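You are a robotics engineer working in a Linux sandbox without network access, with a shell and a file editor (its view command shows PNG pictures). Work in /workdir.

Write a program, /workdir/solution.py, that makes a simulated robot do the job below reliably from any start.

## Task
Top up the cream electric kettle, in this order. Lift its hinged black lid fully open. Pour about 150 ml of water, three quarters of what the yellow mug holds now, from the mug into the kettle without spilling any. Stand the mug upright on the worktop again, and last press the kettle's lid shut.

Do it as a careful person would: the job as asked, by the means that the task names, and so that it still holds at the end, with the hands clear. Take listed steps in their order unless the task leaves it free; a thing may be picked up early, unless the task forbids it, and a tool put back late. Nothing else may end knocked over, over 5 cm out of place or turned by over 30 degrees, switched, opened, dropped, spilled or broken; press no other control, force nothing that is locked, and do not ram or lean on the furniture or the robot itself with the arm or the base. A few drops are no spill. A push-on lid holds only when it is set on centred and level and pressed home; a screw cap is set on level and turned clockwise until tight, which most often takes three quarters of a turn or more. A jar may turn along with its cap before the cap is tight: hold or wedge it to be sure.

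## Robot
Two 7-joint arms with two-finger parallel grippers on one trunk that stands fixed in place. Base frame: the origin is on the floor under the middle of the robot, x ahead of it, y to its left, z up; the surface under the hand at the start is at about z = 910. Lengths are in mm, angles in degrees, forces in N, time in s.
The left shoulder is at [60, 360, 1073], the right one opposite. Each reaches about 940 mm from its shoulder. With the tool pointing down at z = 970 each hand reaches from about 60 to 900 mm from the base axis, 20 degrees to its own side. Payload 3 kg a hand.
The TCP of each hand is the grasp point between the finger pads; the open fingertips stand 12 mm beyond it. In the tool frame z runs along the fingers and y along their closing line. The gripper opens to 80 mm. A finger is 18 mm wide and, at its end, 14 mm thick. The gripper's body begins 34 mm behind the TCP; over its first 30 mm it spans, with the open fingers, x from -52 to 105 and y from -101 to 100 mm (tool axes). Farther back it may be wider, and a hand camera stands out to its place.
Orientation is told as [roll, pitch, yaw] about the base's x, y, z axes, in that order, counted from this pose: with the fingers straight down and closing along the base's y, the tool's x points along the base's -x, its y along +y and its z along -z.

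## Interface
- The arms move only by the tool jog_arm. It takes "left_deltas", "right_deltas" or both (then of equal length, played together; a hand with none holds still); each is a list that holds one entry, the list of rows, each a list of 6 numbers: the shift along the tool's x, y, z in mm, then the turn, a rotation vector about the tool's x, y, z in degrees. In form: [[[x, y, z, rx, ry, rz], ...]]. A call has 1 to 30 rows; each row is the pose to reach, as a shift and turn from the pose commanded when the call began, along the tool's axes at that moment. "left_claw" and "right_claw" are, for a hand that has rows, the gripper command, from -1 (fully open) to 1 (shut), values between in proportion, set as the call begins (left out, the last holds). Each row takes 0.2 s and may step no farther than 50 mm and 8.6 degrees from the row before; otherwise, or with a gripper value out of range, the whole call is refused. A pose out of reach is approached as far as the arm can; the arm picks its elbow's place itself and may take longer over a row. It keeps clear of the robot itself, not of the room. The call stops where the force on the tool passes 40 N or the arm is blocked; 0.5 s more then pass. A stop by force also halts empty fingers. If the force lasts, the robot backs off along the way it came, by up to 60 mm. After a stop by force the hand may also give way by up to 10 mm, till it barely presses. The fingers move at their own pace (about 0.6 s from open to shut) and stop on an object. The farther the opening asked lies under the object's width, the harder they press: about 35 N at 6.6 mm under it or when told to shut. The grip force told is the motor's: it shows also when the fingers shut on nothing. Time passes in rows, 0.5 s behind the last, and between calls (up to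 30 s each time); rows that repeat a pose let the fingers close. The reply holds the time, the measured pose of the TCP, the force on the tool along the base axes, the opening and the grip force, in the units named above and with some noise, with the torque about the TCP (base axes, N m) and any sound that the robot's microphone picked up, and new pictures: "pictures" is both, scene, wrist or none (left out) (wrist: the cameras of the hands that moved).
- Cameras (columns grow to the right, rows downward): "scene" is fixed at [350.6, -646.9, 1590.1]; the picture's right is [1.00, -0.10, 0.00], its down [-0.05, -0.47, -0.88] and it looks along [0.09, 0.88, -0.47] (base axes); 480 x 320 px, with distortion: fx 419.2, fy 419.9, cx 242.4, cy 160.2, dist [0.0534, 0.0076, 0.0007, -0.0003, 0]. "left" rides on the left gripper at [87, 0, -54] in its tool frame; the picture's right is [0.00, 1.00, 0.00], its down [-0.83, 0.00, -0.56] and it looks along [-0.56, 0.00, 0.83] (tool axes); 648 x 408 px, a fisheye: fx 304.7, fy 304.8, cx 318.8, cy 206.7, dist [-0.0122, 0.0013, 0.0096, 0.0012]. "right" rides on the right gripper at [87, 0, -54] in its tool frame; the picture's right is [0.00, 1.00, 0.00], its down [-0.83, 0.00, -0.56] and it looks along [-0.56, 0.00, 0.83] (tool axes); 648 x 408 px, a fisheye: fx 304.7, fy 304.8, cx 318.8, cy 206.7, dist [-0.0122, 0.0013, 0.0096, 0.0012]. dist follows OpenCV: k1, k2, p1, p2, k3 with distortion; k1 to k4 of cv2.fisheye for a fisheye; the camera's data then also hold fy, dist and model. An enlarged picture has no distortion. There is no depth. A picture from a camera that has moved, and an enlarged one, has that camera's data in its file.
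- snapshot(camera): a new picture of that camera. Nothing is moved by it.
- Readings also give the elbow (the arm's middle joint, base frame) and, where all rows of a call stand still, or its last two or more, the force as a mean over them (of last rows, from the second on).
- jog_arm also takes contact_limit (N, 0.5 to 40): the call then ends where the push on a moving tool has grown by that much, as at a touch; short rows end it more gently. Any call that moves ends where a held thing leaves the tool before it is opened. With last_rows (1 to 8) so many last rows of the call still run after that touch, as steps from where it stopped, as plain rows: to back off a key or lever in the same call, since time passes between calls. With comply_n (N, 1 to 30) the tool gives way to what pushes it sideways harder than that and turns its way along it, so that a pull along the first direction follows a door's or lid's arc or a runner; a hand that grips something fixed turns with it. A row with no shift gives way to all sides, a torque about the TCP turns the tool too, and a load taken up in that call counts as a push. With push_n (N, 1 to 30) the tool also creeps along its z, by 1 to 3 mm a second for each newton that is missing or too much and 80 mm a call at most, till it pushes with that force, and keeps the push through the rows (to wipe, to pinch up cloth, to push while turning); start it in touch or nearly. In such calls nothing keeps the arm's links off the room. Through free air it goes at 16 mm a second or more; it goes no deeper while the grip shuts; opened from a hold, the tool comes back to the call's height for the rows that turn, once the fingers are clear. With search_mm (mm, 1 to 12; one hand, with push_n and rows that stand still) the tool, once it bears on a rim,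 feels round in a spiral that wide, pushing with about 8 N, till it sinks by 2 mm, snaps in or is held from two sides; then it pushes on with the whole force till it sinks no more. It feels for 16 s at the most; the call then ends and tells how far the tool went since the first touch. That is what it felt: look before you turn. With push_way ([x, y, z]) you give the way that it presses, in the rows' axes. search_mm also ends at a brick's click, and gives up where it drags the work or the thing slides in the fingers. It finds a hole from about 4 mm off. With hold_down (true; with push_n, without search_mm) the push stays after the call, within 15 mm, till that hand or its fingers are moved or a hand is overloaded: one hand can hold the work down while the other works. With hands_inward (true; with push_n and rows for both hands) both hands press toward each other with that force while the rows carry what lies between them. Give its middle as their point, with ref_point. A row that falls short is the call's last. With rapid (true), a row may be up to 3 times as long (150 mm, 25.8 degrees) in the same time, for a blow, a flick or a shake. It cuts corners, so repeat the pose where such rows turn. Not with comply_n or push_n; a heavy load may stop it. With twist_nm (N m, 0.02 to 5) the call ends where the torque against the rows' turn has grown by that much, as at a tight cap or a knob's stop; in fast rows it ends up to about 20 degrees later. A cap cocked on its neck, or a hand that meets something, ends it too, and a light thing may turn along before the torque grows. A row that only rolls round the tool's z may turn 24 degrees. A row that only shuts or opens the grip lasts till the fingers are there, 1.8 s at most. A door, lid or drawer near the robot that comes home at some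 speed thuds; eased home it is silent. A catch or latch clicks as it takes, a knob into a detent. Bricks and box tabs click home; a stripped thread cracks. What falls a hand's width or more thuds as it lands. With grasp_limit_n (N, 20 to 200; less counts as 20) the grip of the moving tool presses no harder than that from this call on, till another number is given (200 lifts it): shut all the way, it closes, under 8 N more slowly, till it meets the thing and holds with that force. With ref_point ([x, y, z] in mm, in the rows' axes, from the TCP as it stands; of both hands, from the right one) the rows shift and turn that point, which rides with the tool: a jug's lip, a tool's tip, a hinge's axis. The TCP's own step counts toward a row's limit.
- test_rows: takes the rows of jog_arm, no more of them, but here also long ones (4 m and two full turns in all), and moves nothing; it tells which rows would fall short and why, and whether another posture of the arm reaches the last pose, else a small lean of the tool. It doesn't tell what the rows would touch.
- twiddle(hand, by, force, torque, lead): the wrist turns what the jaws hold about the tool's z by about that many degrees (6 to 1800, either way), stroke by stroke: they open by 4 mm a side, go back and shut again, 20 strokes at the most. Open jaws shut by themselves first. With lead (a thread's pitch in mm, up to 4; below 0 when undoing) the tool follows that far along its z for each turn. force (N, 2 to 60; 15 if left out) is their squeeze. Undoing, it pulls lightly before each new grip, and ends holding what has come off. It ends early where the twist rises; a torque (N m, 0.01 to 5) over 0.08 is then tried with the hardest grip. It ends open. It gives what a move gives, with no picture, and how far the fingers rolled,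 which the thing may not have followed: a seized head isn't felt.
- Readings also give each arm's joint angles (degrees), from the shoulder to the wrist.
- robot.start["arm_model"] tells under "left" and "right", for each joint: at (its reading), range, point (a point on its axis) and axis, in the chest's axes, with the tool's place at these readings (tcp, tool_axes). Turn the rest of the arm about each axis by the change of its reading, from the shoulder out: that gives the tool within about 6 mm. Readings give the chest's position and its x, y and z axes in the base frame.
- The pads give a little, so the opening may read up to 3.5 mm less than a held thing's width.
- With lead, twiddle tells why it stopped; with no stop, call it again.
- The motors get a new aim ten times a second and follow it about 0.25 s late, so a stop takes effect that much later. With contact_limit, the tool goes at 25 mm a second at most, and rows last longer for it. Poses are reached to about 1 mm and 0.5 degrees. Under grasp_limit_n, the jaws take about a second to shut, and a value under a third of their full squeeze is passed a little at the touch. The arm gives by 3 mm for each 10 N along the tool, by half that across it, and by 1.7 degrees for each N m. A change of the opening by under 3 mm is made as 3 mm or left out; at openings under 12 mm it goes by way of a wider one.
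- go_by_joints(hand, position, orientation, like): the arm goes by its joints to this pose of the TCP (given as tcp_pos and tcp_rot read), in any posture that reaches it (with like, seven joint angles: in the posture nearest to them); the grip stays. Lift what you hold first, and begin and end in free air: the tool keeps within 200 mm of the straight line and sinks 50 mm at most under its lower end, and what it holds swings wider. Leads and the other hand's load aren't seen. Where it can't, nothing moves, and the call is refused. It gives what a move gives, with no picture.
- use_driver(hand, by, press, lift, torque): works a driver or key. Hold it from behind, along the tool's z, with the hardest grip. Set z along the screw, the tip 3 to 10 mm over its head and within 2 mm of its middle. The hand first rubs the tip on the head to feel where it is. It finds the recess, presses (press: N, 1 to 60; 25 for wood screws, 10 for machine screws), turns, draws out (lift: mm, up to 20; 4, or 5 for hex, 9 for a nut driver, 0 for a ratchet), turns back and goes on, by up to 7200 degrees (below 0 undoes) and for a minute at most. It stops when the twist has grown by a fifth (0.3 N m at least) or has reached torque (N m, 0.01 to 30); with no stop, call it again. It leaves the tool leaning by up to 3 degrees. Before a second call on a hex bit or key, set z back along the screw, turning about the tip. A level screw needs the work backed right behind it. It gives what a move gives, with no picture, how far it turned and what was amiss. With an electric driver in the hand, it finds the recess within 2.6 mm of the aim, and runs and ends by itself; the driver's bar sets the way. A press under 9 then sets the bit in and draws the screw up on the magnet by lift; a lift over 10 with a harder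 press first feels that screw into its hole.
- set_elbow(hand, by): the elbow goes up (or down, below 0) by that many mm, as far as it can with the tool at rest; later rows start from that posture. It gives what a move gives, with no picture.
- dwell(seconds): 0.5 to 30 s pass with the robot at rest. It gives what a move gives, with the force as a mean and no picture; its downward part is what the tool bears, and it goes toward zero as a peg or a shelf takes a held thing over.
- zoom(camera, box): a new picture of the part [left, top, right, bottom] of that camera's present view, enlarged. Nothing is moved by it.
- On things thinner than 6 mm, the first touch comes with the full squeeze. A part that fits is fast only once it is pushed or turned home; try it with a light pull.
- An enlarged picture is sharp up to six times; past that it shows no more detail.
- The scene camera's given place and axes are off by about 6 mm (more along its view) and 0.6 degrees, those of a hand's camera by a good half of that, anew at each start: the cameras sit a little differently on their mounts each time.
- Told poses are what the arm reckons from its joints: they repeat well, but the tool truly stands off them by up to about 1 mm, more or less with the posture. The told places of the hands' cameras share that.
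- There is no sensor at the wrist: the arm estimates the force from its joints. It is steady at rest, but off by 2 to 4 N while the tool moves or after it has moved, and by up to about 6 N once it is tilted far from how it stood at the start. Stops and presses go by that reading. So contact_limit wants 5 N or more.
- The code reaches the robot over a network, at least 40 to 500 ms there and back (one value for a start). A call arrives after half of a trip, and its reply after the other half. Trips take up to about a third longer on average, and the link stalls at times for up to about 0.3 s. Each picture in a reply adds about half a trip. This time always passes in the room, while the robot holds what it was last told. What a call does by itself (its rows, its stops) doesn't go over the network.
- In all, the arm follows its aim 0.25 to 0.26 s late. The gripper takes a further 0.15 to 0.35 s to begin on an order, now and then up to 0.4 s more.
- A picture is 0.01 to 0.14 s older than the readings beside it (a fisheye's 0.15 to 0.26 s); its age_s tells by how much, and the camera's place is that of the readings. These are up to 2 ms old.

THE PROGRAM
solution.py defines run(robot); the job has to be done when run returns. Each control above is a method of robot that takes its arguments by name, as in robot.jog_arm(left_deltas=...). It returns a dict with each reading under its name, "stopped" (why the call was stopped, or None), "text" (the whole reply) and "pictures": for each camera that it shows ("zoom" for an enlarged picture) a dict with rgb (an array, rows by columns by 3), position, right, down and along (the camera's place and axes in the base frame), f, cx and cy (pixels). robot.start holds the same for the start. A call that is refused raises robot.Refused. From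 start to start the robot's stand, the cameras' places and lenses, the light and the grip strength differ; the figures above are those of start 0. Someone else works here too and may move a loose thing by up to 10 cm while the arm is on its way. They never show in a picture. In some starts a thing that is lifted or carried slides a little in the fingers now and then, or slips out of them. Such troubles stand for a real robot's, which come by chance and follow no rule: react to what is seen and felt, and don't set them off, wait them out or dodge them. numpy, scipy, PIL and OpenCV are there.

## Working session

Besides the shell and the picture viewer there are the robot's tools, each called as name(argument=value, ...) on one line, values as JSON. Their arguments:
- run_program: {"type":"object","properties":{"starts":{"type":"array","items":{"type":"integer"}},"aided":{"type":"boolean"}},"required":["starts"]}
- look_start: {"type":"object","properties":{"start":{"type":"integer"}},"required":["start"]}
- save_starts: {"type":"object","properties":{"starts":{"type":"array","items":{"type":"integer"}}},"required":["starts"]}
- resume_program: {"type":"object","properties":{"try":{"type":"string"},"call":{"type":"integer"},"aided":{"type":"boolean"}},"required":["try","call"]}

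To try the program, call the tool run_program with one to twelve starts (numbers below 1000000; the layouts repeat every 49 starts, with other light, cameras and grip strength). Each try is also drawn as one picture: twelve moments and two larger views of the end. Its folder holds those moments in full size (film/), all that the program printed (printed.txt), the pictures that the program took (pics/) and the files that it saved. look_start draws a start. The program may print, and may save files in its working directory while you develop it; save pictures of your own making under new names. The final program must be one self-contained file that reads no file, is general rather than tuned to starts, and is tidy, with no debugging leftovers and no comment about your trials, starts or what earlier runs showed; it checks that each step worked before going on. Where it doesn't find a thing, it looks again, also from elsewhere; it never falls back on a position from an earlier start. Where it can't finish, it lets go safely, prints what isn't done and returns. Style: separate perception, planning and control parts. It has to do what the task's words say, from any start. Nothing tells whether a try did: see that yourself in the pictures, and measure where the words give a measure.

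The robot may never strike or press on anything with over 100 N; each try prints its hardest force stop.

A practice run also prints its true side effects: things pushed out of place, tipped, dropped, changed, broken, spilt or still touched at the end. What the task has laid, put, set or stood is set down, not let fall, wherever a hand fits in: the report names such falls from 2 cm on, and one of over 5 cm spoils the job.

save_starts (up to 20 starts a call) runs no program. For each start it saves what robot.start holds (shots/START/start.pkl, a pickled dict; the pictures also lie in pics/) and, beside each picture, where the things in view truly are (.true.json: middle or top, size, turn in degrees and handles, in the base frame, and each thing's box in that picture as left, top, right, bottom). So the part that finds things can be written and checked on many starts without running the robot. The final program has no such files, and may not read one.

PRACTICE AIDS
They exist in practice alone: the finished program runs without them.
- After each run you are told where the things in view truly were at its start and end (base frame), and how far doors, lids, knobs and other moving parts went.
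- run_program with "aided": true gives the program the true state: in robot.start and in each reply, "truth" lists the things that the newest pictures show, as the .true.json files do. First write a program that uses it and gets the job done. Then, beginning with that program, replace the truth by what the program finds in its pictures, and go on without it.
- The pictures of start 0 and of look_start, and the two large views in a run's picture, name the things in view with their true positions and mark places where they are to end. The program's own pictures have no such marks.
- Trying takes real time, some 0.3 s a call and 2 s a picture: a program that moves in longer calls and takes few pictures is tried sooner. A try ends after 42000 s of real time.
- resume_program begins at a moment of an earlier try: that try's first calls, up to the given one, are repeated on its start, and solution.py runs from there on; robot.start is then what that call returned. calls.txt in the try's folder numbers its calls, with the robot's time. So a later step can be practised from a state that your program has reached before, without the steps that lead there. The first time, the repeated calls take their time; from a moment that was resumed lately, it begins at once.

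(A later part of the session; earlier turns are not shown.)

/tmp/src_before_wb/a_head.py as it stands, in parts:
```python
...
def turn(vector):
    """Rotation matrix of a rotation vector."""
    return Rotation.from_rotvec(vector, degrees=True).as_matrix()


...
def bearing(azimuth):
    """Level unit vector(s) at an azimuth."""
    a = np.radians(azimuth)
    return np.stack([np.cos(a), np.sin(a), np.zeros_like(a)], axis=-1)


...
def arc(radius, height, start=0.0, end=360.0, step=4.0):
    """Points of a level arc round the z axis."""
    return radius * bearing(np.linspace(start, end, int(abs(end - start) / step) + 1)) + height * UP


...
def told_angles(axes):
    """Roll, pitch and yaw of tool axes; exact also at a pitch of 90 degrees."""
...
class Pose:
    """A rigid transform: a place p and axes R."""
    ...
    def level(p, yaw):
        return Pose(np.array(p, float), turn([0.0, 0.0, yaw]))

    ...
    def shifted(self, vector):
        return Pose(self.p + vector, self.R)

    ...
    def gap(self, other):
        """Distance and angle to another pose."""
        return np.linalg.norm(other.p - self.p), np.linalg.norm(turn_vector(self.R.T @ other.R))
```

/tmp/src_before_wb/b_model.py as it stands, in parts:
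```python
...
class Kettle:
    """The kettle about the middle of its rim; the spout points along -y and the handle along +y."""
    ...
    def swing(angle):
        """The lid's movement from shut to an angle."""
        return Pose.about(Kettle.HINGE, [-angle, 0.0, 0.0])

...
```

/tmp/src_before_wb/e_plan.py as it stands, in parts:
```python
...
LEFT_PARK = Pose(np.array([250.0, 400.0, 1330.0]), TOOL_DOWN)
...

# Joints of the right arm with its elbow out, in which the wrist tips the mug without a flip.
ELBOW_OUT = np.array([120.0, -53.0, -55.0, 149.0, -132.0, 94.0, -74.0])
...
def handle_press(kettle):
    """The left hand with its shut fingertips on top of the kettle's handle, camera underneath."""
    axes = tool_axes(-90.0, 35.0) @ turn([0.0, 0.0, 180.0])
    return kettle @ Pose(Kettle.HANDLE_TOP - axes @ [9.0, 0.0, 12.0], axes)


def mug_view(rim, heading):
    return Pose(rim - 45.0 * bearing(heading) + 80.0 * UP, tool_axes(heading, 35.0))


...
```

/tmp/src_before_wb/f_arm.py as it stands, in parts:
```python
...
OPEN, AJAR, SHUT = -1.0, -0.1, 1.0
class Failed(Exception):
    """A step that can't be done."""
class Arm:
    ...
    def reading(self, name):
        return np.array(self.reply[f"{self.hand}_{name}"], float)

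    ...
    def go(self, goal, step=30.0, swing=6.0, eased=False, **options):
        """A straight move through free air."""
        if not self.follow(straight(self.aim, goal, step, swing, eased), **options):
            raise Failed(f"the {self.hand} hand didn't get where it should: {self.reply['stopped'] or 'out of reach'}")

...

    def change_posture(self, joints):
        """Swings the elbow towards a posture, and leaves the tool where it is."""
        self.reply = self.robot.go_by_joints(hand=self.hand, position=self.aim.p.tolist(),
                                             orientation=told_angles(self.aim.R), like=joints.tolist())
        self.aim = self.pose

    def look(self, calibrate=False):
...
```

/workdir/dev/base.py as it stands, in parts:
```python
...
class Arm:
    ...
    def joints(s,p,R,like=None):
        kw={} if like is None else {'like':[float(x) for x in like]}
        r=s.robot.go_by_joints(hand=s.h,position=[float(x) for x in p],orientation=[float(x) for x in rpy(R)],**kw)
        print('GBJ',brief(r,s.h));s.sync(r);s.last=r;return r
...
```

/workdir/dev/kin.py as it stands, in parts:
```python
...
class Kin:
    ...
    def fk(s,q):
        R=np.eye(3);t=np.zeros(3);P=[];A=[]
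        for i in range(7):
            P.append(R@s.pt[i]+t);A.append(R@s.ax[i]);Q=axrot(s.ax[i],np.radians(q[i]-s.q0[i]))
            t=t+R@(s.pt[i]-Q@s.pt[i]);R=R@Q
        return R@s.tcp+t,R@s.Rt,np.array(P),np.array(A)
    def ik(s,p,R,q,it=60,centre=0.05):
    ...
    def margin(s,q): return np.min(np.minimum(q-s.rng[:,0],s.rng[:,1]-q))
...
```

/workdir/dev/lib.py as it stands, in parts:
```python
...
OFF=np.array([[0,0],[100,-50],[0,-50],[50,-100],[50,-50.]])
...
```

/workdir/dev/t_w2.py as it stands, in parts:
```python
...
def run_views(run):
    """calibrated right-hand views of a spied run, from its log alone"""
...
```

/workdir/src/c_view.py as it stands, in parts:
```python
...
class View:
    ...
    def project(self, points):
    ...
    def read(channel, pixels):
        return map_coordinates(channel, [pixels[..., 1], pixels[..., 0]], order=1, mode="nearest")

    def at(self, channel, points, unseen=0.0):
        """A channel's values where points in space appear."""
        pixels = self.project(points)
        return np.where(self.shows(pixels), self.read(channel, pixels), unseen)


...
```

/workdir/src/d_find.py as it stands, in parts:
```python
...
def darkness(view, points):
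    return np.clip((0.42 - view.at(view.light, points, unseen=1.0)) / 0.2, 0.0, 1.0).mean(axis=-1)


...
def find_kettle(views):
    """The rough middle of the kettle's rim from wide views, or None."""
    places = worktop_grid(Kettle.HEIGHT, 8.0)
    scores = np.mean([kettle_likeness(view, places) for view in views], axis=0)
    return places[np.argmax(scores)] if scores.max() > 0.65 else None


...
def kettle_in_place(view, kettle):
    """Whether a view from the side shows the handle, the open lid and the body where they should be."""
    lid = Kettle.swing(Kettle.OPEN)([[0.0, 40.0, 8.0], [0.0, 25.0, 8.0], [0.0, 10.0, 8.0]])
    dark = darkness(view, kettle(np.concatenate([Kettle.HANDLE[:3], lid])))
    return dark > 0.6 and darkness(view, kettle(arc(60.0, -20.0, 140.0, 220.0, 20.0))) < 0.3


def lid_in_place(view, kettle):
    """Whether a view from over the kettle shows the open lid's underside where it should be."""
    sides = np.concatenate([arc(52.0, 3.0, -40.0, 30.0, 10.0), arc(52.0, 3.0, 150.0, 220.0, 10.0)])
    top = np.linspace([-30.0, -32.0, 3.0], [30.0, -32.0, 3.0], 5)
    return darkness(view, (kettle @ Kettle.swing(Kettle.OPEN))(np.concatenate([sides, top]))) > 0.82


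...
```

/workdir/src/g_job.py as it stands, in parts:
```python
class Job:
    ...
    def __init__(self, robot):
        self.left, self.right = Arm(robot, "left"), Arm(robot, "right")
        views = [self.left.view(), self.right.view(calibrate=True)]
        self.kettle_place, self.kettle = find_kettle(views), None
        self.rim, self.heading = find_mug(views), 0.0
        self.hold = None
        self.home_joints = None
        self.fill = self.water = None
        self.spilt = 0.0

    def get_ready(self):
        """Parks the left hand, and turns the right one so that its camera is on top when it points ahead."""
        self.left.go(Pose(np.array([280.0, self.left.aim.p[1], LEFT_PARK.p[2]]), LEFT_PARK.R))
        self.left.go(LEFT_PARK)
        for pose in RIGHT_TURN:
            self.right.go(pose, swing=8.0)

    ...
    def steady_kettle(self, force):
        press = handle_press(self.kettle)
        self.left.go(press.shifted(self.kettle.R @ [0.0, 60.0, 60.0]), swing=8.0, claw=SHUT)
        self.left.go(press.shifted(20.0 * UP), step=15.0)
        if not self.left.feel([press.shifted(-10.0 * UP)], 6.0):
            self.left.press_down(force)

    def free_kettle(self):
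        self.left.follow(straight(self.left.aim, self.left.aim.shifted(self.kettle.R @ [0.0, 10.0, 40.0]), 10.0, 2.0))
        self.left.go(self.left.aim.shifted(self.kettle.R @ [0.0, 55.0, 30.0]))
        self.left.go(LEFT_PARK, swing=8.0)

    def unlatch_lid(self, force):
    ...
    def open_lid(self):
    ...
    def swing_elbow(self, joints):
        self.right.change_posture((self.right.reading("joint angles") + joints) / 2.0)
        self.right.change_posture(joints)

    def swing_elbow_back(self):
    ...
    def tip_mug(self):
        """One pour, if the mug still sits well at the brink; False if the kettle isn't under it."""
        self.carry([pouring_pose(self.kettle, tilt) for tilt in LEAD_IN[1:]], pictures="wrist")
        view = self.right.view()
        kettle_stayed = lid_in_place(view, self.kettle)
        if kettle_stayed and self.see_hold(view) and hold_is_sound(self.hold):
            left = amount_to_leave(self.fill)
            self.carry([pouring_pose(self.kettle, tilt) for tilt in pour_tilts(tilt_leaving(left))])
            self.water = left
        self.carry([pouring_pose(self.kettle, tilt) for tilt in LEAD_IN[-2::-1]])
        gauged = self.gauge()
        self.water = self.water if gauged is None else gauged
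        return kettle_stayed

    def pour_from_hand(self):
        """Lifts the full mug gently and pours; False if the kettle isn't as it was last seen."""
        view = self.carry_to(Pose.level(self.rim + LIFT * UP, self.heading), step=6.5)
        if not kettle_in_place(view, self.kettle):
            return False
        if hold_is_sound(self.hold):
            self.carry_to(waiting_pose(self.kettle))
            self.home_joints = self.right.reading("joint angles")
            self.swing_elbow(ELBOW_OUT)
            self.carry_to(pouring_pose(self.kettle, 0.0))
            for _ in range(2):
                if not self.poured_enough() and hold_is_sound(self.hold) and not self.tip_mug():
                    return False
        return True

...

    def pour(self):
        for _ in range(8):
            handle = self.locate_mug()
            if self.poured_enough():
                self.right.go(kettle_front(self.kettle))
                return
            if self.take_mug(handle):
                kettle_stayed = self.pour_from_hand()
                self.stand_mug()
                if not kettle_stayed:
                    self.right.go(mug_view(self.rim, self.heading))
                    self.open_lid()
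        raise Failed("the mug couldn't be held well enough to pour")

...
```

```bash
cd /workdir; echo == 2; sed -n '/INJECT/,$p' runs/018_start2/log.txt | cut -c1-250 | grep -v TRUE; echo == 5;  sed -n '/^#15 /,$p' runs/018_start5/log.txt | grep -v TRUE | cut -c1-250 | head -64
```

```text
== 2
      INJECT pour_from_hand
#32 t=77.6 [5] right p=[386.8, 79.1, 991.1] r=[-153.8, 89.7, 22.2] F=[-0.4, 1.4, -5.4] w=77.8 g=34.7 q=[63, 15, 11, 135, -102, 87, -30] {'pictures': 'wrist'} 
      > measure_held_mug  Pose([ 391.5   78.7 1026.9], [ 0.1  0.  -4. ]) 0.06s
#33 t=82.5 [20] right p=[376.6, 179.4, 991.4] r=[-158.0, 89.7, 18.0] F=[-1.0, 0.3, -3.7] w=77.8 g=35.0 q=[66, 27, 13, 116, -100, 90, -37] {'pictures': 'wrist'} 
      > measure_held_mug  Pose([ 381.4  179.  1027.2], [-0.  0. -4.]) 0.08s
#34 t=83.9 [2] right p=[377.2, 179.4, 986.1] r=[-160.3, 89.7, 15.7] F=[-1.5, 0.9, -2.2] w=77.8 g=35.3 q=[66, 28, 13, 116, -100, 90, -37] {'pictures': 'wrist'} 
      > measure_held_mug  Pose([ 382.  179. 1022.], [ 0.1 -0.1 -4. ]) 0.06s
#35 t=85.5 [5] right p=[377.0, 179.5, 983.2] r=[-103.9, 89.4, 72.3] F=[-1.5, 1.3, -3.7] w=77.8 g=35.2 q=[66, 28, 13, 116, -101, 90, -36] {'contact_limit': 7.0} STOP stopped in row 3 (right hand): the force on the tool changed by as much as was asked;
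       ["stopped in row 3 (right hand): the force on the tool changed by as much as was asked; the commanded pose now lies on the row's line, as far along as the tool got"]
#36 t=86.7 [5] right p=[376.9, 179.5, 985.5] r=[-65.9, 89.7, 109.8] F=[-0.4, 0.5, 1.2] w=80.0 g=0.0 q=[66, 28, 13, 116, -100, 90, -37] {'right_claw': -1.0} STOP stopped in row 3 (right hand): the force on the tool passed its limit at 40 N (the readin
       ['stops so far: 1, the hardest at 40 N', 'stopped in row 3 (right hand): the force on the tool passed its limit at 40 N (the readings are from after the stop); the commanded pose is now the measured one']
#37 t=88.2 [4] right p=[346.4, 182.4, 985.5] r=[-63.3, 89.7, 112.5] F=[0.8, -0.8, 0.7] w=80.0 g=0.1 q=[68, 28, 15, 117, -98, 93, -36]  
       ['stops so far: 1, the hardest at 40 N']
#38 t=89.7 [4] right p=[301.3, 185.7, 1005.2] r=[-58.4, 89.8, 117.4] F=[-0.2, 2.0, 1.8] w=80.0 g=0.1 q=[71, 26, 17, 118, -94, 96, -38]  
       ['stops so far: 1, the hardest at 40 N']
#39 t=90.7 [6] right p=[301.4, 185.6, 1006.6] r=[-46.7, 89.2, 129.1] F=[-1.0, 0.7, 0.6] w=80.0 g=0.0 q=[71, 25, 17, 118, -94, 96, -38]  
       ['right hand out of reach, approached as far as the arm can: row 1 (row 1: the arm would meet the other arm; short by 13.0 mm and 5.0 degrees)', 'stops so far: 1, the hardest at 40 N']
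#40 t=92.4 [5] right p=[301.5, 185.5, 1006.6] r=[-46.0, 89.3, 129.7] F=[-1.0, 1.0, 0.8] w=80.0 g=0.0 q=[71, 25, 17, 118, -94, 96, -38] {'right_claw': -1.0} 
       ['stops so far: 1, the hardest at 40 N']
#41 t=95.7 [15] right p=[292.8, 186.4, 1009.2] r=[-31.7, 89.6, 144.2] F=[-0.3, 1.2, 0.2] w=80.0 g=0.1 q=[22, 70, 79, 122, -143, 139, -58] {'contact_limit': 15.0} 
       ['right hand out of reach, approached as far as the arm can: row 3 (row 3: the arm would meet the other arm; short by 5.0 mm and 0.0 degrees)', 'stops so far: 1, the hardest at 40 N']
#42 t=96.6 [12] right p=[292.8, 186.5, 1009.1] r=[-30.1, 89.6, 145.8] F=[-0.3, 1.1, 0.1] w=80.0 g=0.1 q=[22, 70, 79, 122, -143, 139, -58]  
       ['right hand out of reach, approached as far as the arm can: row 1 (row 1: the arm would meet the other arm; short by 30.0 mm and 3.0 degrees)', 'stops so far: 1, the hardest at 40 N']
== 5
#15 t=37.1 [5] right p=[620.7, -51.2, 1149.3] r=[-0.1, 49.9, -169.3] F=[0.7, 0.3, -0.2] w=43.9 g=0.0 q=[33, -1, -6, 124, -55, 15, -116] {'right_claw': -0.1} 
#16 t=41.1 [17] right p=[568.5, -61.8, 1213.0] r=[-0.1, 49.9, -169.2] F=[0.0, 0.2, -1.3] w=43.9 g=0.0 q=[36, -14, -5, 130, -46, 22, -125] {'contact_limit': 15.0} 
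#17 t=42.8 [5] right p=[464.5, 19.7, 1237.1] r=[-0.1, 50.0, 175.8] F=[0.6, 0.9, -1.5] w=43.9 g=0.1 q=[38, -16, 12, 124, -49, 51, -100]  
#18 t=44.4 [5] left p=[618.9, 62.7, 1162.9] r=[0.1, -54.8, -89.2] F=[1.2, -1.1, -1.6] w=0.0 g=27.3 q=[85, 15, -75, 109, 74, 73, -106]  
#19 t=45.6 [3] left p=[618.6, 116.3, 1193.1] r=[0.1, -54.8, -89.2] F=[-0.4, -3.1, -1.1] w=0.0 g=26.7 q=[88, 8, -82, 109, 66, 75, -104]  
#20 t=50.0 [17] left p=[251.4, 397.7, 1326.2] r=[0.3, 0.0, -0.2] F=[0.0, -0.7, -2.0] w=0.0 g=26.8 q=[110, 66, -162, 123, 19, 120, -53]  
#21 t=51.3 [3] right p=[496.3, -38.4, 1257.2] r=[-0.1, 48.1, 179.9] F=[-0.3, 0.2, -1.1] w=79.9 g=0.0 q=[38, -22, 4, 128, -44, 44, -113] {'right_claw': -1.0} 
#22 t=52.1 [1] right p=[496.1, -38.4, 1257.4] r=[-0.1, 48.2, 179.8] F=[-0.2, -0.1, -1.1] w=79.9 g=0.0 q=[38, -22, 4, 128, -44, 44, -113] {'pictures': 'wrist'} 
      > camera_mount  [ 84.6   0.8 -52.7   0.2] 0.12s
      > measure_kettle  Pose([ 621.1  -38.  1122. ], [0.  0.  1.6]) 0.34s
      > lid_angle  2.0 0.01s
#23 t=53.9 [3] right p=[557.3, -64.1, 1202.5] r=[0.0, 49.7, -168.2] F=[-0.5, 0.2, -0.9] w=43.9 g=0.0 q=[36, -15, -5, 132, -47, 21, -124] {'right_claw': -0.1} 
#24 t=54.7 [1] right p=[558.1, -63.9, 1202.5] r=[0.0, 49.6, -168.4] F=[0.1, 0.1, -0.9] w=43.9 g=0.0 q=[35, -15, -5, 132, -47, 21, -124] {'pictures': 'wrist'} 
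      > measure_kettle  Pose([ 621.   -38.3 1122. ], [0.  0.  0.7]) 0.38s
#25 t=59.5 [17] left p=[619.0, 110.8, 1178.2] r=[-0.7, -54.5, -88.8] F=[-1.1, -3.7, -1.3] w=0.0 g=27.5 q=[87, 13, -82, 109, 70, 78, -106] {'left_claw': 1.0} 
#26 t=61.2 [5] left p=[620.0, 52.1, 1137.9] r=[-0.6, -54.6, -88.7] F=[-1.7, -2.1, -0.2] w=0.0 g=26.5 q=[84, 20, -75, 110, 78, 75, -108]  
#27 t=62.5 [6] left p=[619.8, 51.4, 1131.6] r=[-0.6, -54.6, -88.7] F=[-0.8, -2.9, 1.5] w=0.0 g=27.0 q=[83, 20, -74, 110, 79, 75, -109] {'contact_limit': 6.0} STOP stopped in row 3 (left hand): the force on the tool changed by as much as was asked; th
       ["stopped in row 3 (left hand): the force on the tool changed by as much as was asked; the commanded pose now lies on the row's line, as far along as the tool got"]
#28 t=64.1 [5] left p=[619.8, 51.6, 1131.4] r=[-0.3, -55.2, -88.9] F=[-3.1, -4.6, 18.5] w=0.0 g=27.6 q=[83, 20, -73, 110, 79, 75, -109] {'push_n': 20.0, 'hold_down': True} 
#29 t=68.1 [17] right p=[619.9, -51.3, 1148.3] r=[0.1, 50.1, -169.4] F=[-0.8, -0.2, -2.0] w=43.9 g=0.1 q=[32, -1, -5, 124, -56, 15, -114] {'contact_limit': 10.0} 
#30 t=70.1 [5] right p=[620.3, -51.1, 1149.6] r=[-0.2, 50.3, -169.6] F=[-2.2, 0.4, -0.1] w=22.8 g=35.4 q=[32, -1, -5, 124, -56, 15, -114] {'right_claw': 1.0} 
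#31 t=73.8 [15] right p=[620.4, -43.0, 1166.3] r=[21.6, 45.4, -153.3] F=[1.7, -0.9, -3.1] w=22.8 g=36.1 q=[34, -1, -2, 119, -56, 31, -124]  
#32 t=75.4 [5] left p=[620.1, 61.0, 1162.6] r=[-0.6, -54.6, -88.7] F=[-0.8, -2.6, -1.5] w=0.0 g=26.6 q=[84, 16, -75, 108, 74, 75, -106]  
#33 t=76.6 [3] left p=[619.5, 115.5, 1193.6] r=[-0.6, -54.6, -88.7] F=[-1.0, -3.1, -0.9] w=0.0 g=27.2 q=[88, 10, -83, 108, 67, 77, -104]  
#34 t=80.7 [17] left p=[250.6, 398.6, 1326.2] r=[0.6, -0.2, -0.4] F=[0.9, -0.5, -1.1] w=0.0 g=27.0 q=[110, 66, -162, 124, 19, 120, -53]  
#35 t=84.8 [17] right p=[619.7, 37.1, 1202.6] r=[77.7, -1.5, -128.4] F=[3.9, -0.6, -0.8] w=22.8 g=36.1 q=[48, 21, 5, 90, -80, 87, -160]  
#36 t=86.8 [5] right p=[619.7, 37.7, 1202.5] r=[78.0, -1.0, -128.4] F=[2.9, 1.0, 0.0] w=43.9 g=0.1 q=[48, 21, 5, 90, -80, 88, -160] {'right_claw': -0.1} 
#37 t=88.4 [5] right p=[566.7, 79.8, 1216.6] r=[78.0, -1.1, -128.4] F=[3.6, 0.6, -0.7] w=43.9 g=0.0 q=[53, 22, 7, 88, -78, 95, -160]  
#38 t=92.1 [15] right p=[465.1, 19.7, 1237.0] r=[-0.1, 49.9, 175.7] F=[0.2, 0.0, -0.6] w=43.9 g=0.1 q=[46, -16, 6, 124, -51, 52, -98]  
#39 t=93.3 [3] right p=[496.1, -37.8, 1257.0] r=[0.0, 48.1, -179.9] F=[-0.2, -0.7, -1.1] w=79.6 g=0.2 q=[47, -21, -4, 127, -48, 46, -111] {'right_claw': -1.0} 
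#40 t=94.2 [1] right p=[496.0, -37.8, 1256.9] r=[0.1, 48.1, 179.9] F=[0.0, -1.0, -1.2] w=79.6 g=0.0 q=[47, -21, -4, 127, -48, 46, -111] {'pictures': 'wrist'} 
      > camera_mount  [ 84.5   0.9 -52.7   0.1] 0.13s
      > measure_kettle  Pose([ 621.7  -37.4 1122. ], [0.  0.  1.1]) 0.34s
      > lid_angle  81.0 0.01s
#41 t=97.3 [10] right p=[354.9, 113.9, 1097.2] r=[-0.3, 54.1, 180.0] F=[0.2, 0.3, -1.0] w=79.6 g=0.2 q=[51, -5, 18, 130, -66, 54, -70] {'right_claw': -1.0} 
       ['right hand out of reach, approached as far as the arm can: row 10 (row 10: the arm would meet the other arm; short by 24.0 mm and 1.0 degrees)']
#42 t=99.0 [5] right p=[355.0, 113.6, 1097.3] r=[-0.3, 54.0, -180.0] F=[0.2, 0.2, -1.0] w=79.6 g=0.1 q=[51, -5, 18, 130, -66, 54, -70] {'right_claw': -1.0} 
#43 t=99.8 [17] right p=[355.0, 113.6, 1097.3] r=[-0.3, 54.1, -180.0] F=[0.3, 0.1, -1.0] w=79.6 g=0.0 q=[51, -5, 18, 130, -66, 54, -70] {'contact_limit': 15.0} 
       ['right hand out of reach, approached as far as the arm can: row 1 (row 1: the arm would meet the other arm; short by 4.0 mm and 0.0 degrees)']
#44 t=101.8 [7] right p=[464.6, 19.9, 1238.7] r=[-0.2, 50.3, 175.9] F=[1.3, 0.3, -0.3] w=79.6 g=0.1 q=[45, -16, 6, 124, -51, 52, -98]  
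#45 t=104.0 [8] right p=[355.5, 116.9, 1099.4] r=[0.1, 54.7, 179.5] F=[1.5, -0.2, -0.9] w=79.6 g=0.0 q=[49, -5, 20, 129, -66, 55, -69] {'right_claw': -1.0} 
       ['right hand out of reach, approached as far as the arm can: row 8 (row 8: the arm would meet the other arm; short by 23.0 mm and 1.0 degrees)']
#46 t=105.7 [5] right p=[355.5, 116.8, 1099.7] r=[0.1, 54.6, 179.6] F=[1.6, -0.3, -0.9] w=79.6 g=0.1 q=[49, -5, 20, 129, -66, 55, -69] {'right_claw': -1.0} 
#47 t=106.5 [17] right p=[355.5, 116.8, 1099.6] r=[0.1, 54.6, 179.6] F=[1.7, -0.4, -1.0] w=79.6 g=0.1 q=[49, -5, 20, 129, -66, 55, -69] {'contact_limit': 15.0} 
       ['right hand out of reach, approached as far as the arm can: row 1 (row 1: the arm would meet the other arm; short by 5.0 mm and 0.0 degrees)']
#48 t=108.5 [7] right p=[464.7, 19.7, 1236.9] r=[0.0, 50.1, 176.1] F=[-0.5, -0.2, -1.7] w=79.6 g=0.1 q=[46, -16, 5, 124, -51, 52, -98]  
#49 t=110.7 [8] right p=[365.1, 109.3, 1109.6] r=[0.2, 54.3, 179.4] F=[0.2, 0.3, -0.8] w=79.6 g=0.1 q=[50, -6, 18, 129, -65, 54, -72] {'right_claw': -1.0} STOP stopped in row 8 (left hand): the arm was blocked (arm near the other arm); the commanded 
       ['right hand out of reach, approached as far as the arm can: row 8 (row 8: the arm would meet the other arm; short by 22.0 mm and 1.0 degrees)', 'stops so far: 1', 'stopped in row 8 (left hand): the arm was blocked (arm near the other arm); th
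#50 t=112.3 [5] right p=[365.4, 108.4, 1110.1] r=[0.1, 54.2, 179.3] F=[0.1, -0.1, -1.2] w=79.6 g=0.2 q=[50, -6, 18, 129, -65, 54, -72] {'right_claw': -1.0} 
       ['stops so far: 1']
#51 t=113.8 [17] right p=[355.7, 109.0, 1120.1] r=[0.1, 54.2, 179.3] F=[0.4, -0.3, -2.6] w=79.6 g=0.1 q=[50, -7, 18, 129, -63, 56, -73] {'contact_limit': 15.0} 
       ['right hand out of reach, approached as far as the arm can: row 4 (row 4: the arm would meet the other arm; short by 6.0 mm and 0.0 degrees)', 'stops so far: 1']
#52 t=115.8 [7] right p=[466.3, 19.0, 1237.1] r=[-0.2, 49.7, 175.9] F=[0.2, 1.3, -1.7] w=79.6 g=0.0 q=[45, -16, 6, 124, -50, 52, -99]  
       ['stops so far: 1']
```

```bash
cd /workdir; for r in runs/013_* runs/018_start[0257]; do echo $r $(grep -E "^#[0-9]+ .* left p=\[2[45][0-9]\.[0-9], [34]" $r/log.txt | grep -oE "q=\[[^]]*\]") $(grep -c "other arm" $r/log.txt); done; grep -l "other arm" runs/01[1-6]*/log.txt; ls dev; sed -n 1,40p dev/kin.py 2>/dev/null
```

```text
runs/013_start20 q=[16, -59, -10, 124, -9, 114, 7] q=[15, -59, -10, 125, -9, 113, 6] 0
runs/013_start21 q=[24, -60, -13, 124, -12, 115, 13] q=[24, -59, -13, 124, -12, 115, 12] 0
runs/013_start22 q=[20, -59, -11, 124, -10, 114, 9] q=[19, -59, -10, 125, -10, 114, 9] 0
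runs/013_start23 q=[22, -60, -12, 124, -11, 115, 11] q=[22, -59, -11, 124, -12, 115, 12] 0
runs/013_start24 q=[25, -60, -13, 124, -12, 115, 13] q=[24, -60, -13, 124, -12, 115, 13] 0
runs/013_start25 q=[16, -59, -10, 124, -9, 114, 7] q=[19, -58, -10, 124, -10, 114, 9] 0
runs/013_start26 q=[16, -59, -10, 124, -9, 114, 7] q=[16, -59, -10, 125, -10, 114, 8] 0
runs/013_start27 q=[25, -60, -13, 124, -12, 115, 14] q=[25, -59, -12, 124, -12, 115, 13] q=[26, -59, -13, 123, -12, 116, 14] q=[26, -59, -13, 123, -12, 116, 14] q=[26, -59, -13, 123, -12, 116, 14] q=[26, -59, -13, 123, -12, 116, 14] q=[26, -59, -13, 123, -12, 116, 14] q=[26, -59, -13, 123, -12, 116, 14] 0
runs/013_start28 q=[30, -61, -14, 124, -14, 116, 17] q=[30, -61, -14, 124, -14, 116, 17] 0
runs/013_start29 q=[19, -59, -11, 124, -10, 114, 9] q=[20, -60, -11, 124, -11, 114, 10] 0
runs/013_start30 q=[33, -62, -15, 123, -15, 117, 19] q=[32, -61, -15, 124, -15, 116, 18] 0
runs/013_start31 q=[24, -60, -12, 124, -12, 115, 12] q=[24, -59, -13, 124, -12, 115, 12] 0
runs/018_start0 q=[11, -58, -8, 124, -7, 113, 3] q=[12, -58, -8, 125, -8, 113, 4] 0
runs/018_start2 q=[19, -59, -11, 124, -10, 114, 9] q=[18, -59, -10, 125, -10, 114, 8] 3
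runs/018_start5 q=[12, -58, -9, 124, -8, 113, 4] q=[110, 66, -162, 123, 19, 120, -53] q=[110, 66, -162, 124, 19, 120, -53] 7
runs/018_start7 q=[30, -61, -14, 124, -14, 116, 17] q=[29, -61, -14, 124, -14, 116, 17] 0
base.py
build.sh
coll.py
e1.py
e2.py
e3.py
e4.py
e5.py
e6.py
geo.py
kin.py
lib.py
m1.png
m2.png
m_pad.py
mont.py
opt1.py
opt2.py
replay.py
spy.py
stress.py
t_c2.py
t_c3.py
t_c4.py
t_c5.py
t_c6.py
t_cal.py
t_close.py
t_find.py
t_ik.py
t_k.py
t_k2.py
t_k3.py
t_k4.py
t_k5.py
t_k6.py
t_k7.py
t_left.py
t_m3.py
t_pad.py
t_pad2.py
t_rim.py
t_seq.py
t_sw.py
t_w.py
t_w2.py
t_w3.py
tab.py
x_lift.py
x_recover.py
import numpy as np,pickle
from scipy.spatial.transform import Rotation as Rot
from base import *
S=pickle.load(open('/workdir/shots/0/start.pkl','rb'))
def axrot(a,t):
    K=np.array([[0,-a[2],a[1]],[a[2],0,-a[0]],[-a[1],a[0],0]]);return np.eye(3)+np.sin(t)*K+(1-np.cos(t))*K@K
class Kin:
    def __init__(s,h,start=S):
        m=start['arm_model'][h];s.q0=np.array(m['at']);s.rng=np.array(m['range']);o=np.array(start['chest position'])
        s.pt=np.array(m['point'])+o;s.ax=np.array(m['axis']);s.ax/=np.linalg.norm(s.ax,axis=1)[:,None];s.tcp=np.array(m['tcp'])+o;s.Rt=np.array(m['tool_axes']).T
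    def fk(s,q):
        R=np.eye(3);t=np.zeros(3);P=[];A=[]
        for i in range(7):
            P.append(R@s.pt[i]+t);A.append(R@s.ax[i]);Q=axrot(s.ax[i],np.radians(q[i]-s.q0[i]))
            t=t+R@(s.pt[i]-Q@s.pt[i]);R=R@Q
        return R@s.tcp+t,R@s.Rt,np.array(P),np.array(A)
    def ik(s,p,R,q,it=60,centre=0.05):
        q=np.array(q,float);mid=s.rng.mean(1);half=(s.rng[:,1]-s.rng[:,0])/2
        for k in range(it):
            pp,RR,P,A=s.fk(q);e=np.r_[(p-pp)/300,Rot.from_matrix(R@RR.T).as_rotvec()]
            J=np.r_[np.cross(A,pp-P).T/300,A.T];Ji=J.T@np.linalg.inv(J@J.T+1e-3*np.eye(6))
            u=(q-mid)/half;g=-u**5*centre*(k<it-8)*4
            dq=Ji@e+(np.eye(7)-Ji@J)@g;dq*=min(1,0.4/np.abs(dq).max())
            q=np.clip(q+np.degrees(dq),s.rng[:,0],s.rng[:,1])
        return q,np.linalg.norm(e)*300
    def margin(s,q): return np.min(np.minimum(q-s.rng[:,0],s.rng[:,1]-q))
def side(head,pitch,roll=0):
    h=np.radians(head);p=np.radians(pitch);z=np.array([np.cos(h)*np.cos(p),np.sin(h)*np.cos(p),-np.sin(p)]);x=np.array([np.cos(h)*np.sin(p),np.sin(h)*np.sin(p),np.cos(p)])
    return frame(z,x)@rv([0,0,roll])
def sols(K,p,R,n=40,seed=0):
    g=np.random.default_rng(seed);out=[]
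    for i in range(n):
        q,e=K.ik(np.array(p,float),R,g.uniform(K.rng[:,0],K.rng[:,1])*[.6,.6,.6,1,1,1,1],it=80)
        if e<1 and not any(np.abs(q-o).max()<25 for o in out): out.append(q)
    return sorted(out,key=lambda q:-K.margin(q))
```

View /workdir/runs/018_start5/film.png

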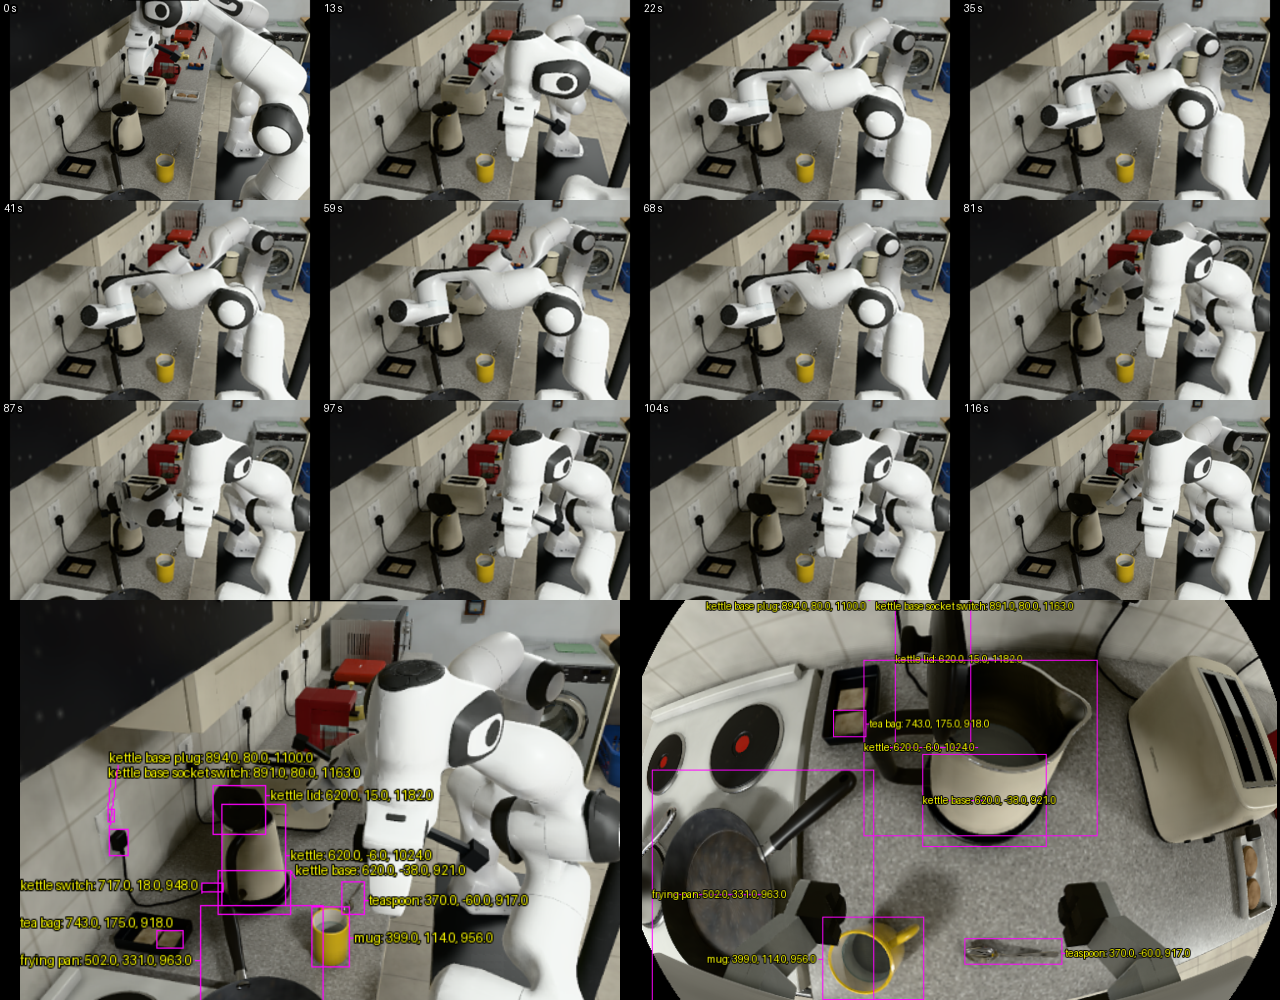

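```bash
cd /workdir/dev; cat > t_left2.py <<'EOF'
from kin import *
import re,glob
K=Kin('left')
for run in ('018_start0','013_start20','013_start21','013_start22','013_start23','013_start24','013_start30'):
    L=[(eval(m[1]),eval(m[2])) for m in re.finditer(r"#\d+ .* left p=(\[.*?\]) .* q=(\[.*?\])",open(f'/workdir/runs/{run}/log.txt').read())]
    park=np.array(L[1][1],float);a=np.array(L[-2][1],float)
    print(run,[q for p,q in L[2:3]+L[-2:]])
    if run in ('018_start0','013_start21','013_start23'):
      for s in np.linspace(0,1,7):
        p,R,P,A=K.fk(a+s*(park-a));print('   tcp',p.round(),'cam',(p+R@[87,0,-54]).round(),'wrist',P[5].round(),P[6].round(),'elbow',P[3].round())
EOF
python3 t_left2.py; cd ..; ls runs/018_start1/pics | grep png | sed -n 8,24p | tr '\n' ' '
```

```text
018_start0 [[80, 5, -72, 110, 64, 72, -104], [78, 3, -69, 110, 62, 72, -103], [12, -58, -8, 125, -8, 113, 4]]
   tcp [ 614.  114. 1191.] cam [ 613.  208. 1150.] wrist [ 529.  273. 1326.] [ 614.  196. 1248.] elbow [ 145.  331. 1387.]
   tcp [ 570.  155. 1211.] cam [ 556.  250. 1175.] wrist [ 512.  325. 1348.] [ 583.  237. 1268.] elbow [ 126.  385. 1392.]
   tcp [ 517.  202. 1243.] cam [ 493.  299. 1220.] wrist [ 476.  371. 1385.] [ 539.  278. 1304.] elbow [  87.  430. 1391.]
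   tcp [ 458.  253. 1274.] cam [ 421.  349. 1272.] wrist [ 420.  410. 1431.] [ 480.  320. 1345.] elbow [  33.  459. 1383.]
   tcp [ 393.  305. 1299.] cam [ 339.  389. 1323.] wrist [ 344.  433. 1477.] [ 410.  357. 1383.] elbow [ -32.  467. 1367.]
   tcp [ 324.  355. 1317.] cam [ 250.  408. 1363.] wrist [ 254.  433. 1516.] [ 332.  385. 1412.] elbow [ -99.  452. 1343.]
   tcp [ 251.  396. 1332.] cam [ 163.  398. 1385.] wrist [ 161.  404. 1538.] [ 250.  397. 1432.] elbow [-158.  414. 1310.]
013_start20 [[109, -24, -87, 113, 34, 53, -89], [108, -24, -86, 112, 34, 54, -88], [15, -59, -10, 125, -9, 113, 6]]
013_start21 [[142, -40, -108, 89, 15, 53, -76], [142, -40, -108, 88, 15, 53, -76], [24, -59, -13, 124, -12, 115, 12]]
   tcp [ 717.   63. 1197.] cam [ 716.  157. 1156.] wrist [ 626.  243. 1296.] [ 714.  145. 1254.] elbow [ 284.  435. 1299.]
   tcp [ 673.  145. 1232.] cam [ 657.  239. 1193.] wrist [ 601.  334. 1331.] [ 679.  228. 1288.] elbow [ 247.  501. 1301.]
   tcp [ 609.  228. 1279.] cam [ 579.  321. 1249.] wrist [ 546.  418. 1381.] [ 618.  308. 1338.] elbow [ 186.  554. 1304.]
   tcp [ 525.  301. 1320.] cam [ 481.  392. 1306.] wrist [ 461.  481. 1438.] [ 533.  374. 1388.] elbow [ 105.  583. 1307.]
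   tcp [ 430.  356. 1342.] cam [ 368.  436. 1352.] wrist [ 355.  508. 1489.] [ 432.  414. 1423.] elbow [  14.  581. 1309.]
   tcp [ 336.  389. 1342.] cam [ 255.  440. 1379.] wrist [ 247.  488. 1524.] [ 332.  422. 1437.] elbow [ -75.  544. 1307.]
   tcp [ 251.  403. 1328.] cam [ 164.  402. 1382.] wrist [ 166.  423. 1535.] [ 251.  404. 1428.] elbow [-146.  472. 1300.]
013_start22 [[119, -28, -90, 111, 29, 47, -83], [118, -28, -89, 111, 29, 48, -83], [19, -59, -10, 125, -10, 114, 9]]
013_start23 [[69, 26, -63, 93, 80, 80, -100], [68, 25, -62, 93, 79, 79, -100], [22, -59, -11, 124, -12, 115, 12]]
   tcp [ 669.   22. 1191.] cam [ 668.  116. 1151.] wrist [ 580.  182. 1322.] [ 668.  104. 1249.] elbow [ 191.  231. 1343.]
   tcp [ 620.   85. 1220.] cam [ 601.  179. 1186.] wrist [ 561.  253. 1357.] [ 633.  166. 1278.] elbow [ 171.  299. 1374.]
   tcp [ 555.  144. 1256.] cam [ 525.  241. 1237.] wrist [ 520.  314. 1400.] [ 579.  220. 1317.] elbow [ 131.  364. 1392.]
   tcp [ 481.  206. 1288.] cam [ 442.  301. 1293.] wrist [ 458.  364. 1446.] [ 510.  272. 1357.] elbow [  72.  418. 1394.]
   tcp [ 403.  271. 1310.] cam [ 351.  354. 1342.] wrist [ 374.  402. 1490.] [ 429.  321. 1392.] elbow [1.00e+00 4.55e+02 1.38e+03]
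   tcp [ 326.  337. 1322.] cam [ 255.  389. 1374.] wrist [ 273.  422. 1523.] [ 341.  366. 1416.] elbow [ -76.  470. 1349.]
   tcp [ 247.  401. 1329.] cam [ 160.  401. 1383.] wrist [ 161.  419. 1536.] [ 247.  401. 1429.] elbow [-150.  463. 1301.]
013_start24 [[131, -38, -98, 101, 16, 48, -76], [130, -38, -97, 101, 15, 49, -75], [24, -60, -13, 124, -12, 115, 13]]
013_start30 [[120, -51, -83, 113, -5, 42, -61], [120, -51, -82, 113, -5, 43, -60], [32, -61, -15, 124, -15, 116, 18]]
037_right.png 038_right.png 041_right.png 042_right.png 043_right.png 045_right.png 053_right.png 056_right.png 059_right.png 060_right.png 063_right.png 064_right.png 066_right.png 074_right.png 077_right.png 079_right.png 081_right.png 
```

```bash
cd /workdir/dev; cat > t_kp.py <<'EOF'
from t_w2 import *
ims=[]
for run,K in (('018_start1',Pose.level([720.2,-87.9,1122],1)),('018_start0',Pose.level([621,-38,1122],1))):
    for c,b,p,t,v in run_views(run):
        if 'kettle_in_place' in b:
            lid = Kettle.swing(Kettle.OPEN)([[0.0, 40.0, 8.0], [0.0, 25.0, 8.0], [0.0, 10.0, 8.0]])
            im=p['rgb'][:,:,::-1].copy()
            for pts,col in ((K(np.concatenate([Kettle.HANDLE, lid])),(0,0,255)),(K(arc(60.0, -20.0, 140.0, 220.0, 20.0)),(255,0,0))):
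                for q in v.project(pts): cv2.circle(im,tuple(int(x) for x in q),3,col,-1)
                print(run,v.project(pts).round()[:,1],v.at(v.light,pts,9).round(2))
            ims.append(im);break
cv2.imwrite('/tmp/k.png',np.hstack(ims))
EOF
python3 t_kp.py
```

```text
018_start1 [ 98. 101. 126. 157. 186.  52.  37.  21.] [0.03 0.03 0.05 0.04 0.75 0.52 0.41 0.39]
018_start1 [115. 121. 125. 127. 126.] [0.52 0.65 0.78 0.86 0.91]
018_start0 [136. 142. 177. 217. 251.  72.  50.  28.] [0.05 0.05 0.48 0.44 0.46 0.15 0.15 0.14]
018_start0 [168. 177. 180. 178. 171.] [0.52 0.7  0.82 0.88 0.91]
```

View /tmp/k.png

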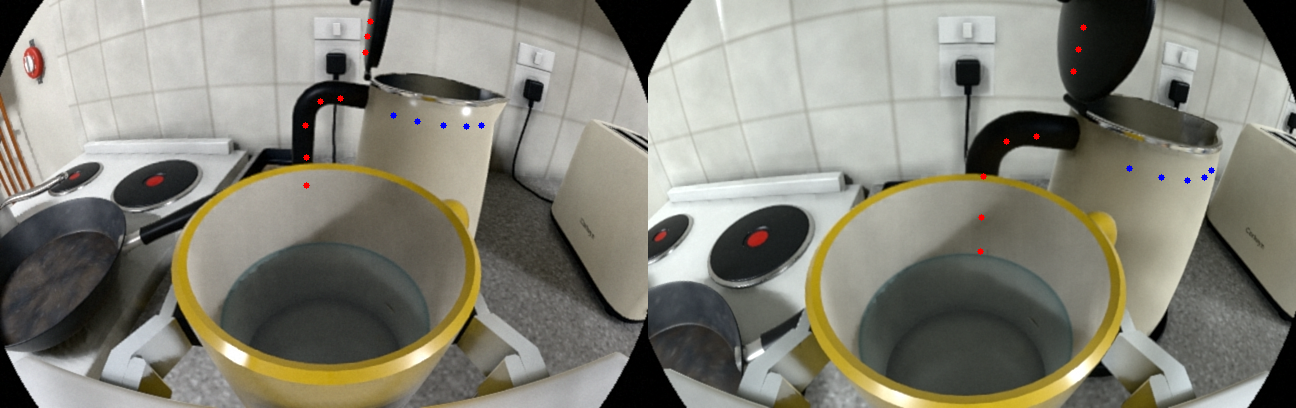

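```bash
cd /workdir; python3 - <<'EOF'
def sub(p,a,b):
    s=open(p).read(); assert s.count(a)==1,(p,a,s.count(a)); open(p,'w').write(s.replace(a,b))
sub('src/d_find.py','''    lid = Kettle.swing(Kettle.OPEN)([[0.0, 40.0, 8.0], [0.0, 25.0, 8.0], [0.0, 10.0, 8.0]])
    dark = darkness(view, kettle(np.concatenate([Kettle.HANDLE[:3], lid])))
    return dark > 0.6 and darkness''','''    lid = Kettle.swing(Kettle.OPEN)([[[0.0, y, z] for y in (40.0, 25.0, 10.0)] for z in (-4.0, 0.0, 4.0, 8.0)])
    dark = darkness(view, kettle(Kettle.HANDLE[:2])) + darkness(view, kettle(lid)).max()
    return dark > 1.3 and darkness''')
sub('src/e_plan.py','''# Joints of the right arm with its elbow out''','''# Joints of the left arm, parked and reaching for the kettle, with its elbow out of the right arm's way.
LEFT_PARKED = np.array([22.0, -59.0, -11.0, 124.0, -11.0, 114.0, 10.0])
LEFT_REACHING = np.array([115.0, -30.0, -88.0, 108.0, 28.0, 51.0, -84.0])

# Joints of the right arm with its elbow out''')
sub('src/f_arm.py','''    def change_posture(self, joints):
        """Swings the elbow towards a posture, and leaves the tool where it is."""
        self.reply = self.robot.go_by_joints(hand=self.hand, position=self.aim.p.tolist(),
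                                             orientation=told_angles(self.aim.R), like=joints.tolist())
        self.aim = self.pose
''','''    def go_by_joints(self, goal, joints):
        """A move through free air that ends in the posture nearest to given joints."""
        self.reply = self.robot.go_by_joints(hand=self.hand, position=goal.p.tolist(),
                                             orientation=told_angles(goal.R), like=joints.tolist())
        self.aim = self.pose
        if self.reply["stopped"] or self.aim.gap(goal)[0] > 12.0:
            raise Failed(f"the {self.hand} arm didn't get into its posture: {self.reply['stopped'] or 'out of reach'}")
''')
g='src/g_job.py'
sub(g,'''        self.right.change_posture((self.right.reading("joint angles") + joints) / 2.0)
        self.right.change_posture(joints)
''','''        """Changes the right arm's posture, in two legs so that the mug stays upright and in its place."""
        for posture in ((self.right.reading("joint angles") + joints) / 2.0, joints):
            self.right.go_by_joints(self.right.aim, posture)
''')
sub(g,'''        self.left.go(press.shifted(self.kettle.R @ [0.0, 60.0, 60.0]), swing=8.0, claw=SHUT)
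''','''        self.left.go_by_joints(press.shifted(self.kettle.R @ [0.0, 60.0, 70.0]), LEFT_REACHING)
''')
sub(g,'''        self.left.go(LEFT_PARK, swing=8.0)
''','''        self.left.go_by_joints(LEFT_PARK, LEFT_PARKED)
''')
sub(g,'''        self.left.go(LEFT_PARK)
''','''        self.left.go(LEFT_PARK, claw=SHUT)
''')
sub(g,'''        kettle_stayed = lid_in_place(view, self.kettle)
''','''        kettle_stayed = self.kettle_confirmed or lid_in_place(view, self.kettle)
''')
sub(g,'''        if not kettle_in_place(view, self.kettle):
''','''        if not (self.kettle_confirmed or kettle_in_place(view, self.kettle)):
''')
sub(g,'''                    self.right.go(mug_view(self.rim, self.heading))
                    self.open_lid()
''','''                    self.recheck_kettle()
''')
sub(g,'''    def pour(self):
        for _ in range(8):
''','''    def recheck_kettle(self):
        """Measures the kettle anew, and opens it again if need be; that outweighs a glimpse past the mug."""
        before = self.kettle
        self.right.go(mug_view(self.rim, self.heading))
        self.open_lid()
        self.kettle_confirmed = max(before.gap(self.kettle)) < 5.0

    def pour(self):
        for _ in range(5):
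''')
sub(g,'''        self.kettle_place, self.kettle = find_kettle(views), None
''','''        self.kettle_place, self.kettle, self.kettle_confirmed = find_kettle(views), None, False
''')
EOF
cd dev; cat > t_kp2.py <<'EOF'
from t_w2 import *
for run in ['018_start0','018_start1','018_start3']+[f'013_start{n}' for n in (20,21,22,23,24,25,26,28,29,30,31)]:
    V=run_views(run);K=None
    for c,b,p,t,v in V:
        k=re.search(r"measure_kettle  Pose\(\[(.*?)\], \[(.*?)\]\)",b)
        if k: K=Pose(np.array(k[1].split(),float),turn(np.array(k[2].split(),float)))
        if 'kettle_in_place' in b:
            lid = Kettle.swing(Kettle.OPEN)([[[0.0, y, z] for y in (40.0, 25.0, 10.0)] for z in (-4.0, 0.0, 4.0, 8.0)])
            print(run,kettle_in_place(v,K),round(darkness(v,K(Kettle.HANDLE[:2])),2),round(darkness(v,K(lid)).max(),2),'shifted 40:',[int(kettle_in_place(v,K.shifted(40*bearing(a)))) for a in np.arange(0,360,45.)]);break
EOF
python3 t_kp2.py; cat > t_left3.py <<'EOF'
from kin import *
import lib
from lib import handle_press,Pose,LEFT_REACHING,LEFT_PARKED,OFF
K=Kin('left')
for o in OFF:
    k=Pose.level([620+o[0],-38+o[1],1122],0);g=handle_press(k).shifted([0,60,70.])
    q,e=K.ik(g.p,g.R,LEFT_REACHING,centre=0);print(o,q.round(),round(e,1),'margin',round(K.margin(q)))
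    print('   ',[tuple(int(x) for x in K.fk(q+s*(LEFT_PARKED-q))[0]-[*o,0]) for s in (0,.1,.2,.35,.5,.75)],'wrist',[tuple(int(x) for x in K.fk(q+s*(LEFT_PARKED-q))[2][5]-[*o,0]) for s in (.2,.35,.5,.75)])
EOF
python3 t_left3.py
```

```text
018_start0 True 1.0 1.0 shifted 40: [1, 0, 0, 1, 0, 0, 1, 1]
018_start1 True 1.0 1.0 shifted 40: [1, 0, 0, 0, 1, 0, 0, 0]
018_start3 True 1.0 1.0 shifted 40: [1, 0, 0, 1, 0, 0, 1, 1]
013_start20 True 1.0 1.0 shifted 40: [1, 0, 0, 1, 0, 0, 0, 1]
013_start21 True 1.0 1.0 shifted 40: [1, 0, 0, 1, 0, 0, 0, 1]
013_start22 True 1.0 1.0 shifted 40: [1, 0, 0, 1, 0, 0, 0, 1]
013_start23 True 1.0 1.0 shifted 40: [1, 0, 0, 1, 0, 0, 0, 1]
013_start24 True 1.0 1.0 shifted 40: [1, 0, 0, 1, 0, 0, 0, 1]
013_start25 True 1.0 1.0 shifted 40: [1, 0, 0, 1, 0, 0, 0, 1]
013_start26 True 1.0 1.0 shifted 40: [1, 0, 0, 1, 0, 0, 0, 1]
013_start28 True 1.0 1.0 shifted 40: [1, 0, 0, 1, 0, 0, 0, 1]
013_start29 True 1.0 1.0 shifted 40: [1, 0, 0, 1, 0, 0, 0, 1]
013_start30 True 1.0 1.0 shifted 40: [1, 0, 0, 1, 0, 0, 0, 1]
013_start31 True 1.0 1.0 shifted 40: [1, 0, 0, 1, 0, 0, 0, 1]
[0. 0.] [110. -29. -86. 112.  28.  52. -85.] 0.0 margin 54
    [(619, 112, 1196), (595, 139, 1215), (567, 169, 1237), (519, 218, 1269), (464, 268, 1295), (362, 342, 1320)] wrist [(501, 351, 1352), (460, 397, 1393), (404, 433, 1436), (285, 454, 1499)]
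[100. -50.] [ 146.  -38. -113.   85.   20.   56.  -78.] 0.0 margin 18
    [(620, 112, 1196), (596, 161, 1211), (566, 210, 1236), (505, 283, 1280), (427, 348, 1319), (282, 419, 1348)] wrist [(502, 401, 1337), (448, 475, 1383), (369, 531, 1436), (202, 550, 1512)]
[  0. -50.] [119. -28. -90. 110.  28.  49. -82.] 0.0 margin 45
    [(620, 112, 1196), (598, 145, 1214), (573, 181, 1235), (528, 239, 1268), (474, 298, 1295), (368, 385, 1322)] wrist [(509, 366, 1347), (472, 422, 1388), (417, 468, 1432), (293, 502, 1498)]
[  50. -100.] [ 143.  -32. -108.   96.   24.   49.  -78.] 0.0 margin 21
    [(620, 112, 1196), (601, 158, 1209), (577, 207, 1230), (528, 282, 1270), (463, 354, 1306), (333, 447, 1336)] wrist [(516, 396, 1335), (476, 472, 1378), (409, 535, 1428), (257, 576, 1503)]
[ 50. -50.] [ 134.  -32. -104.   99.   25.   52.  -81.] 0.0 margin 30
    [(620, 112, 1196), (596, 151, 1210), (568, 192, 1232), (516, 256, 1269), (451, 318, 1303), (327, 400, 1332)] wrist [(506, 379, 1340), (462, 443, 1382), (397, 495, 1431), (251, 525, 1503)]
```

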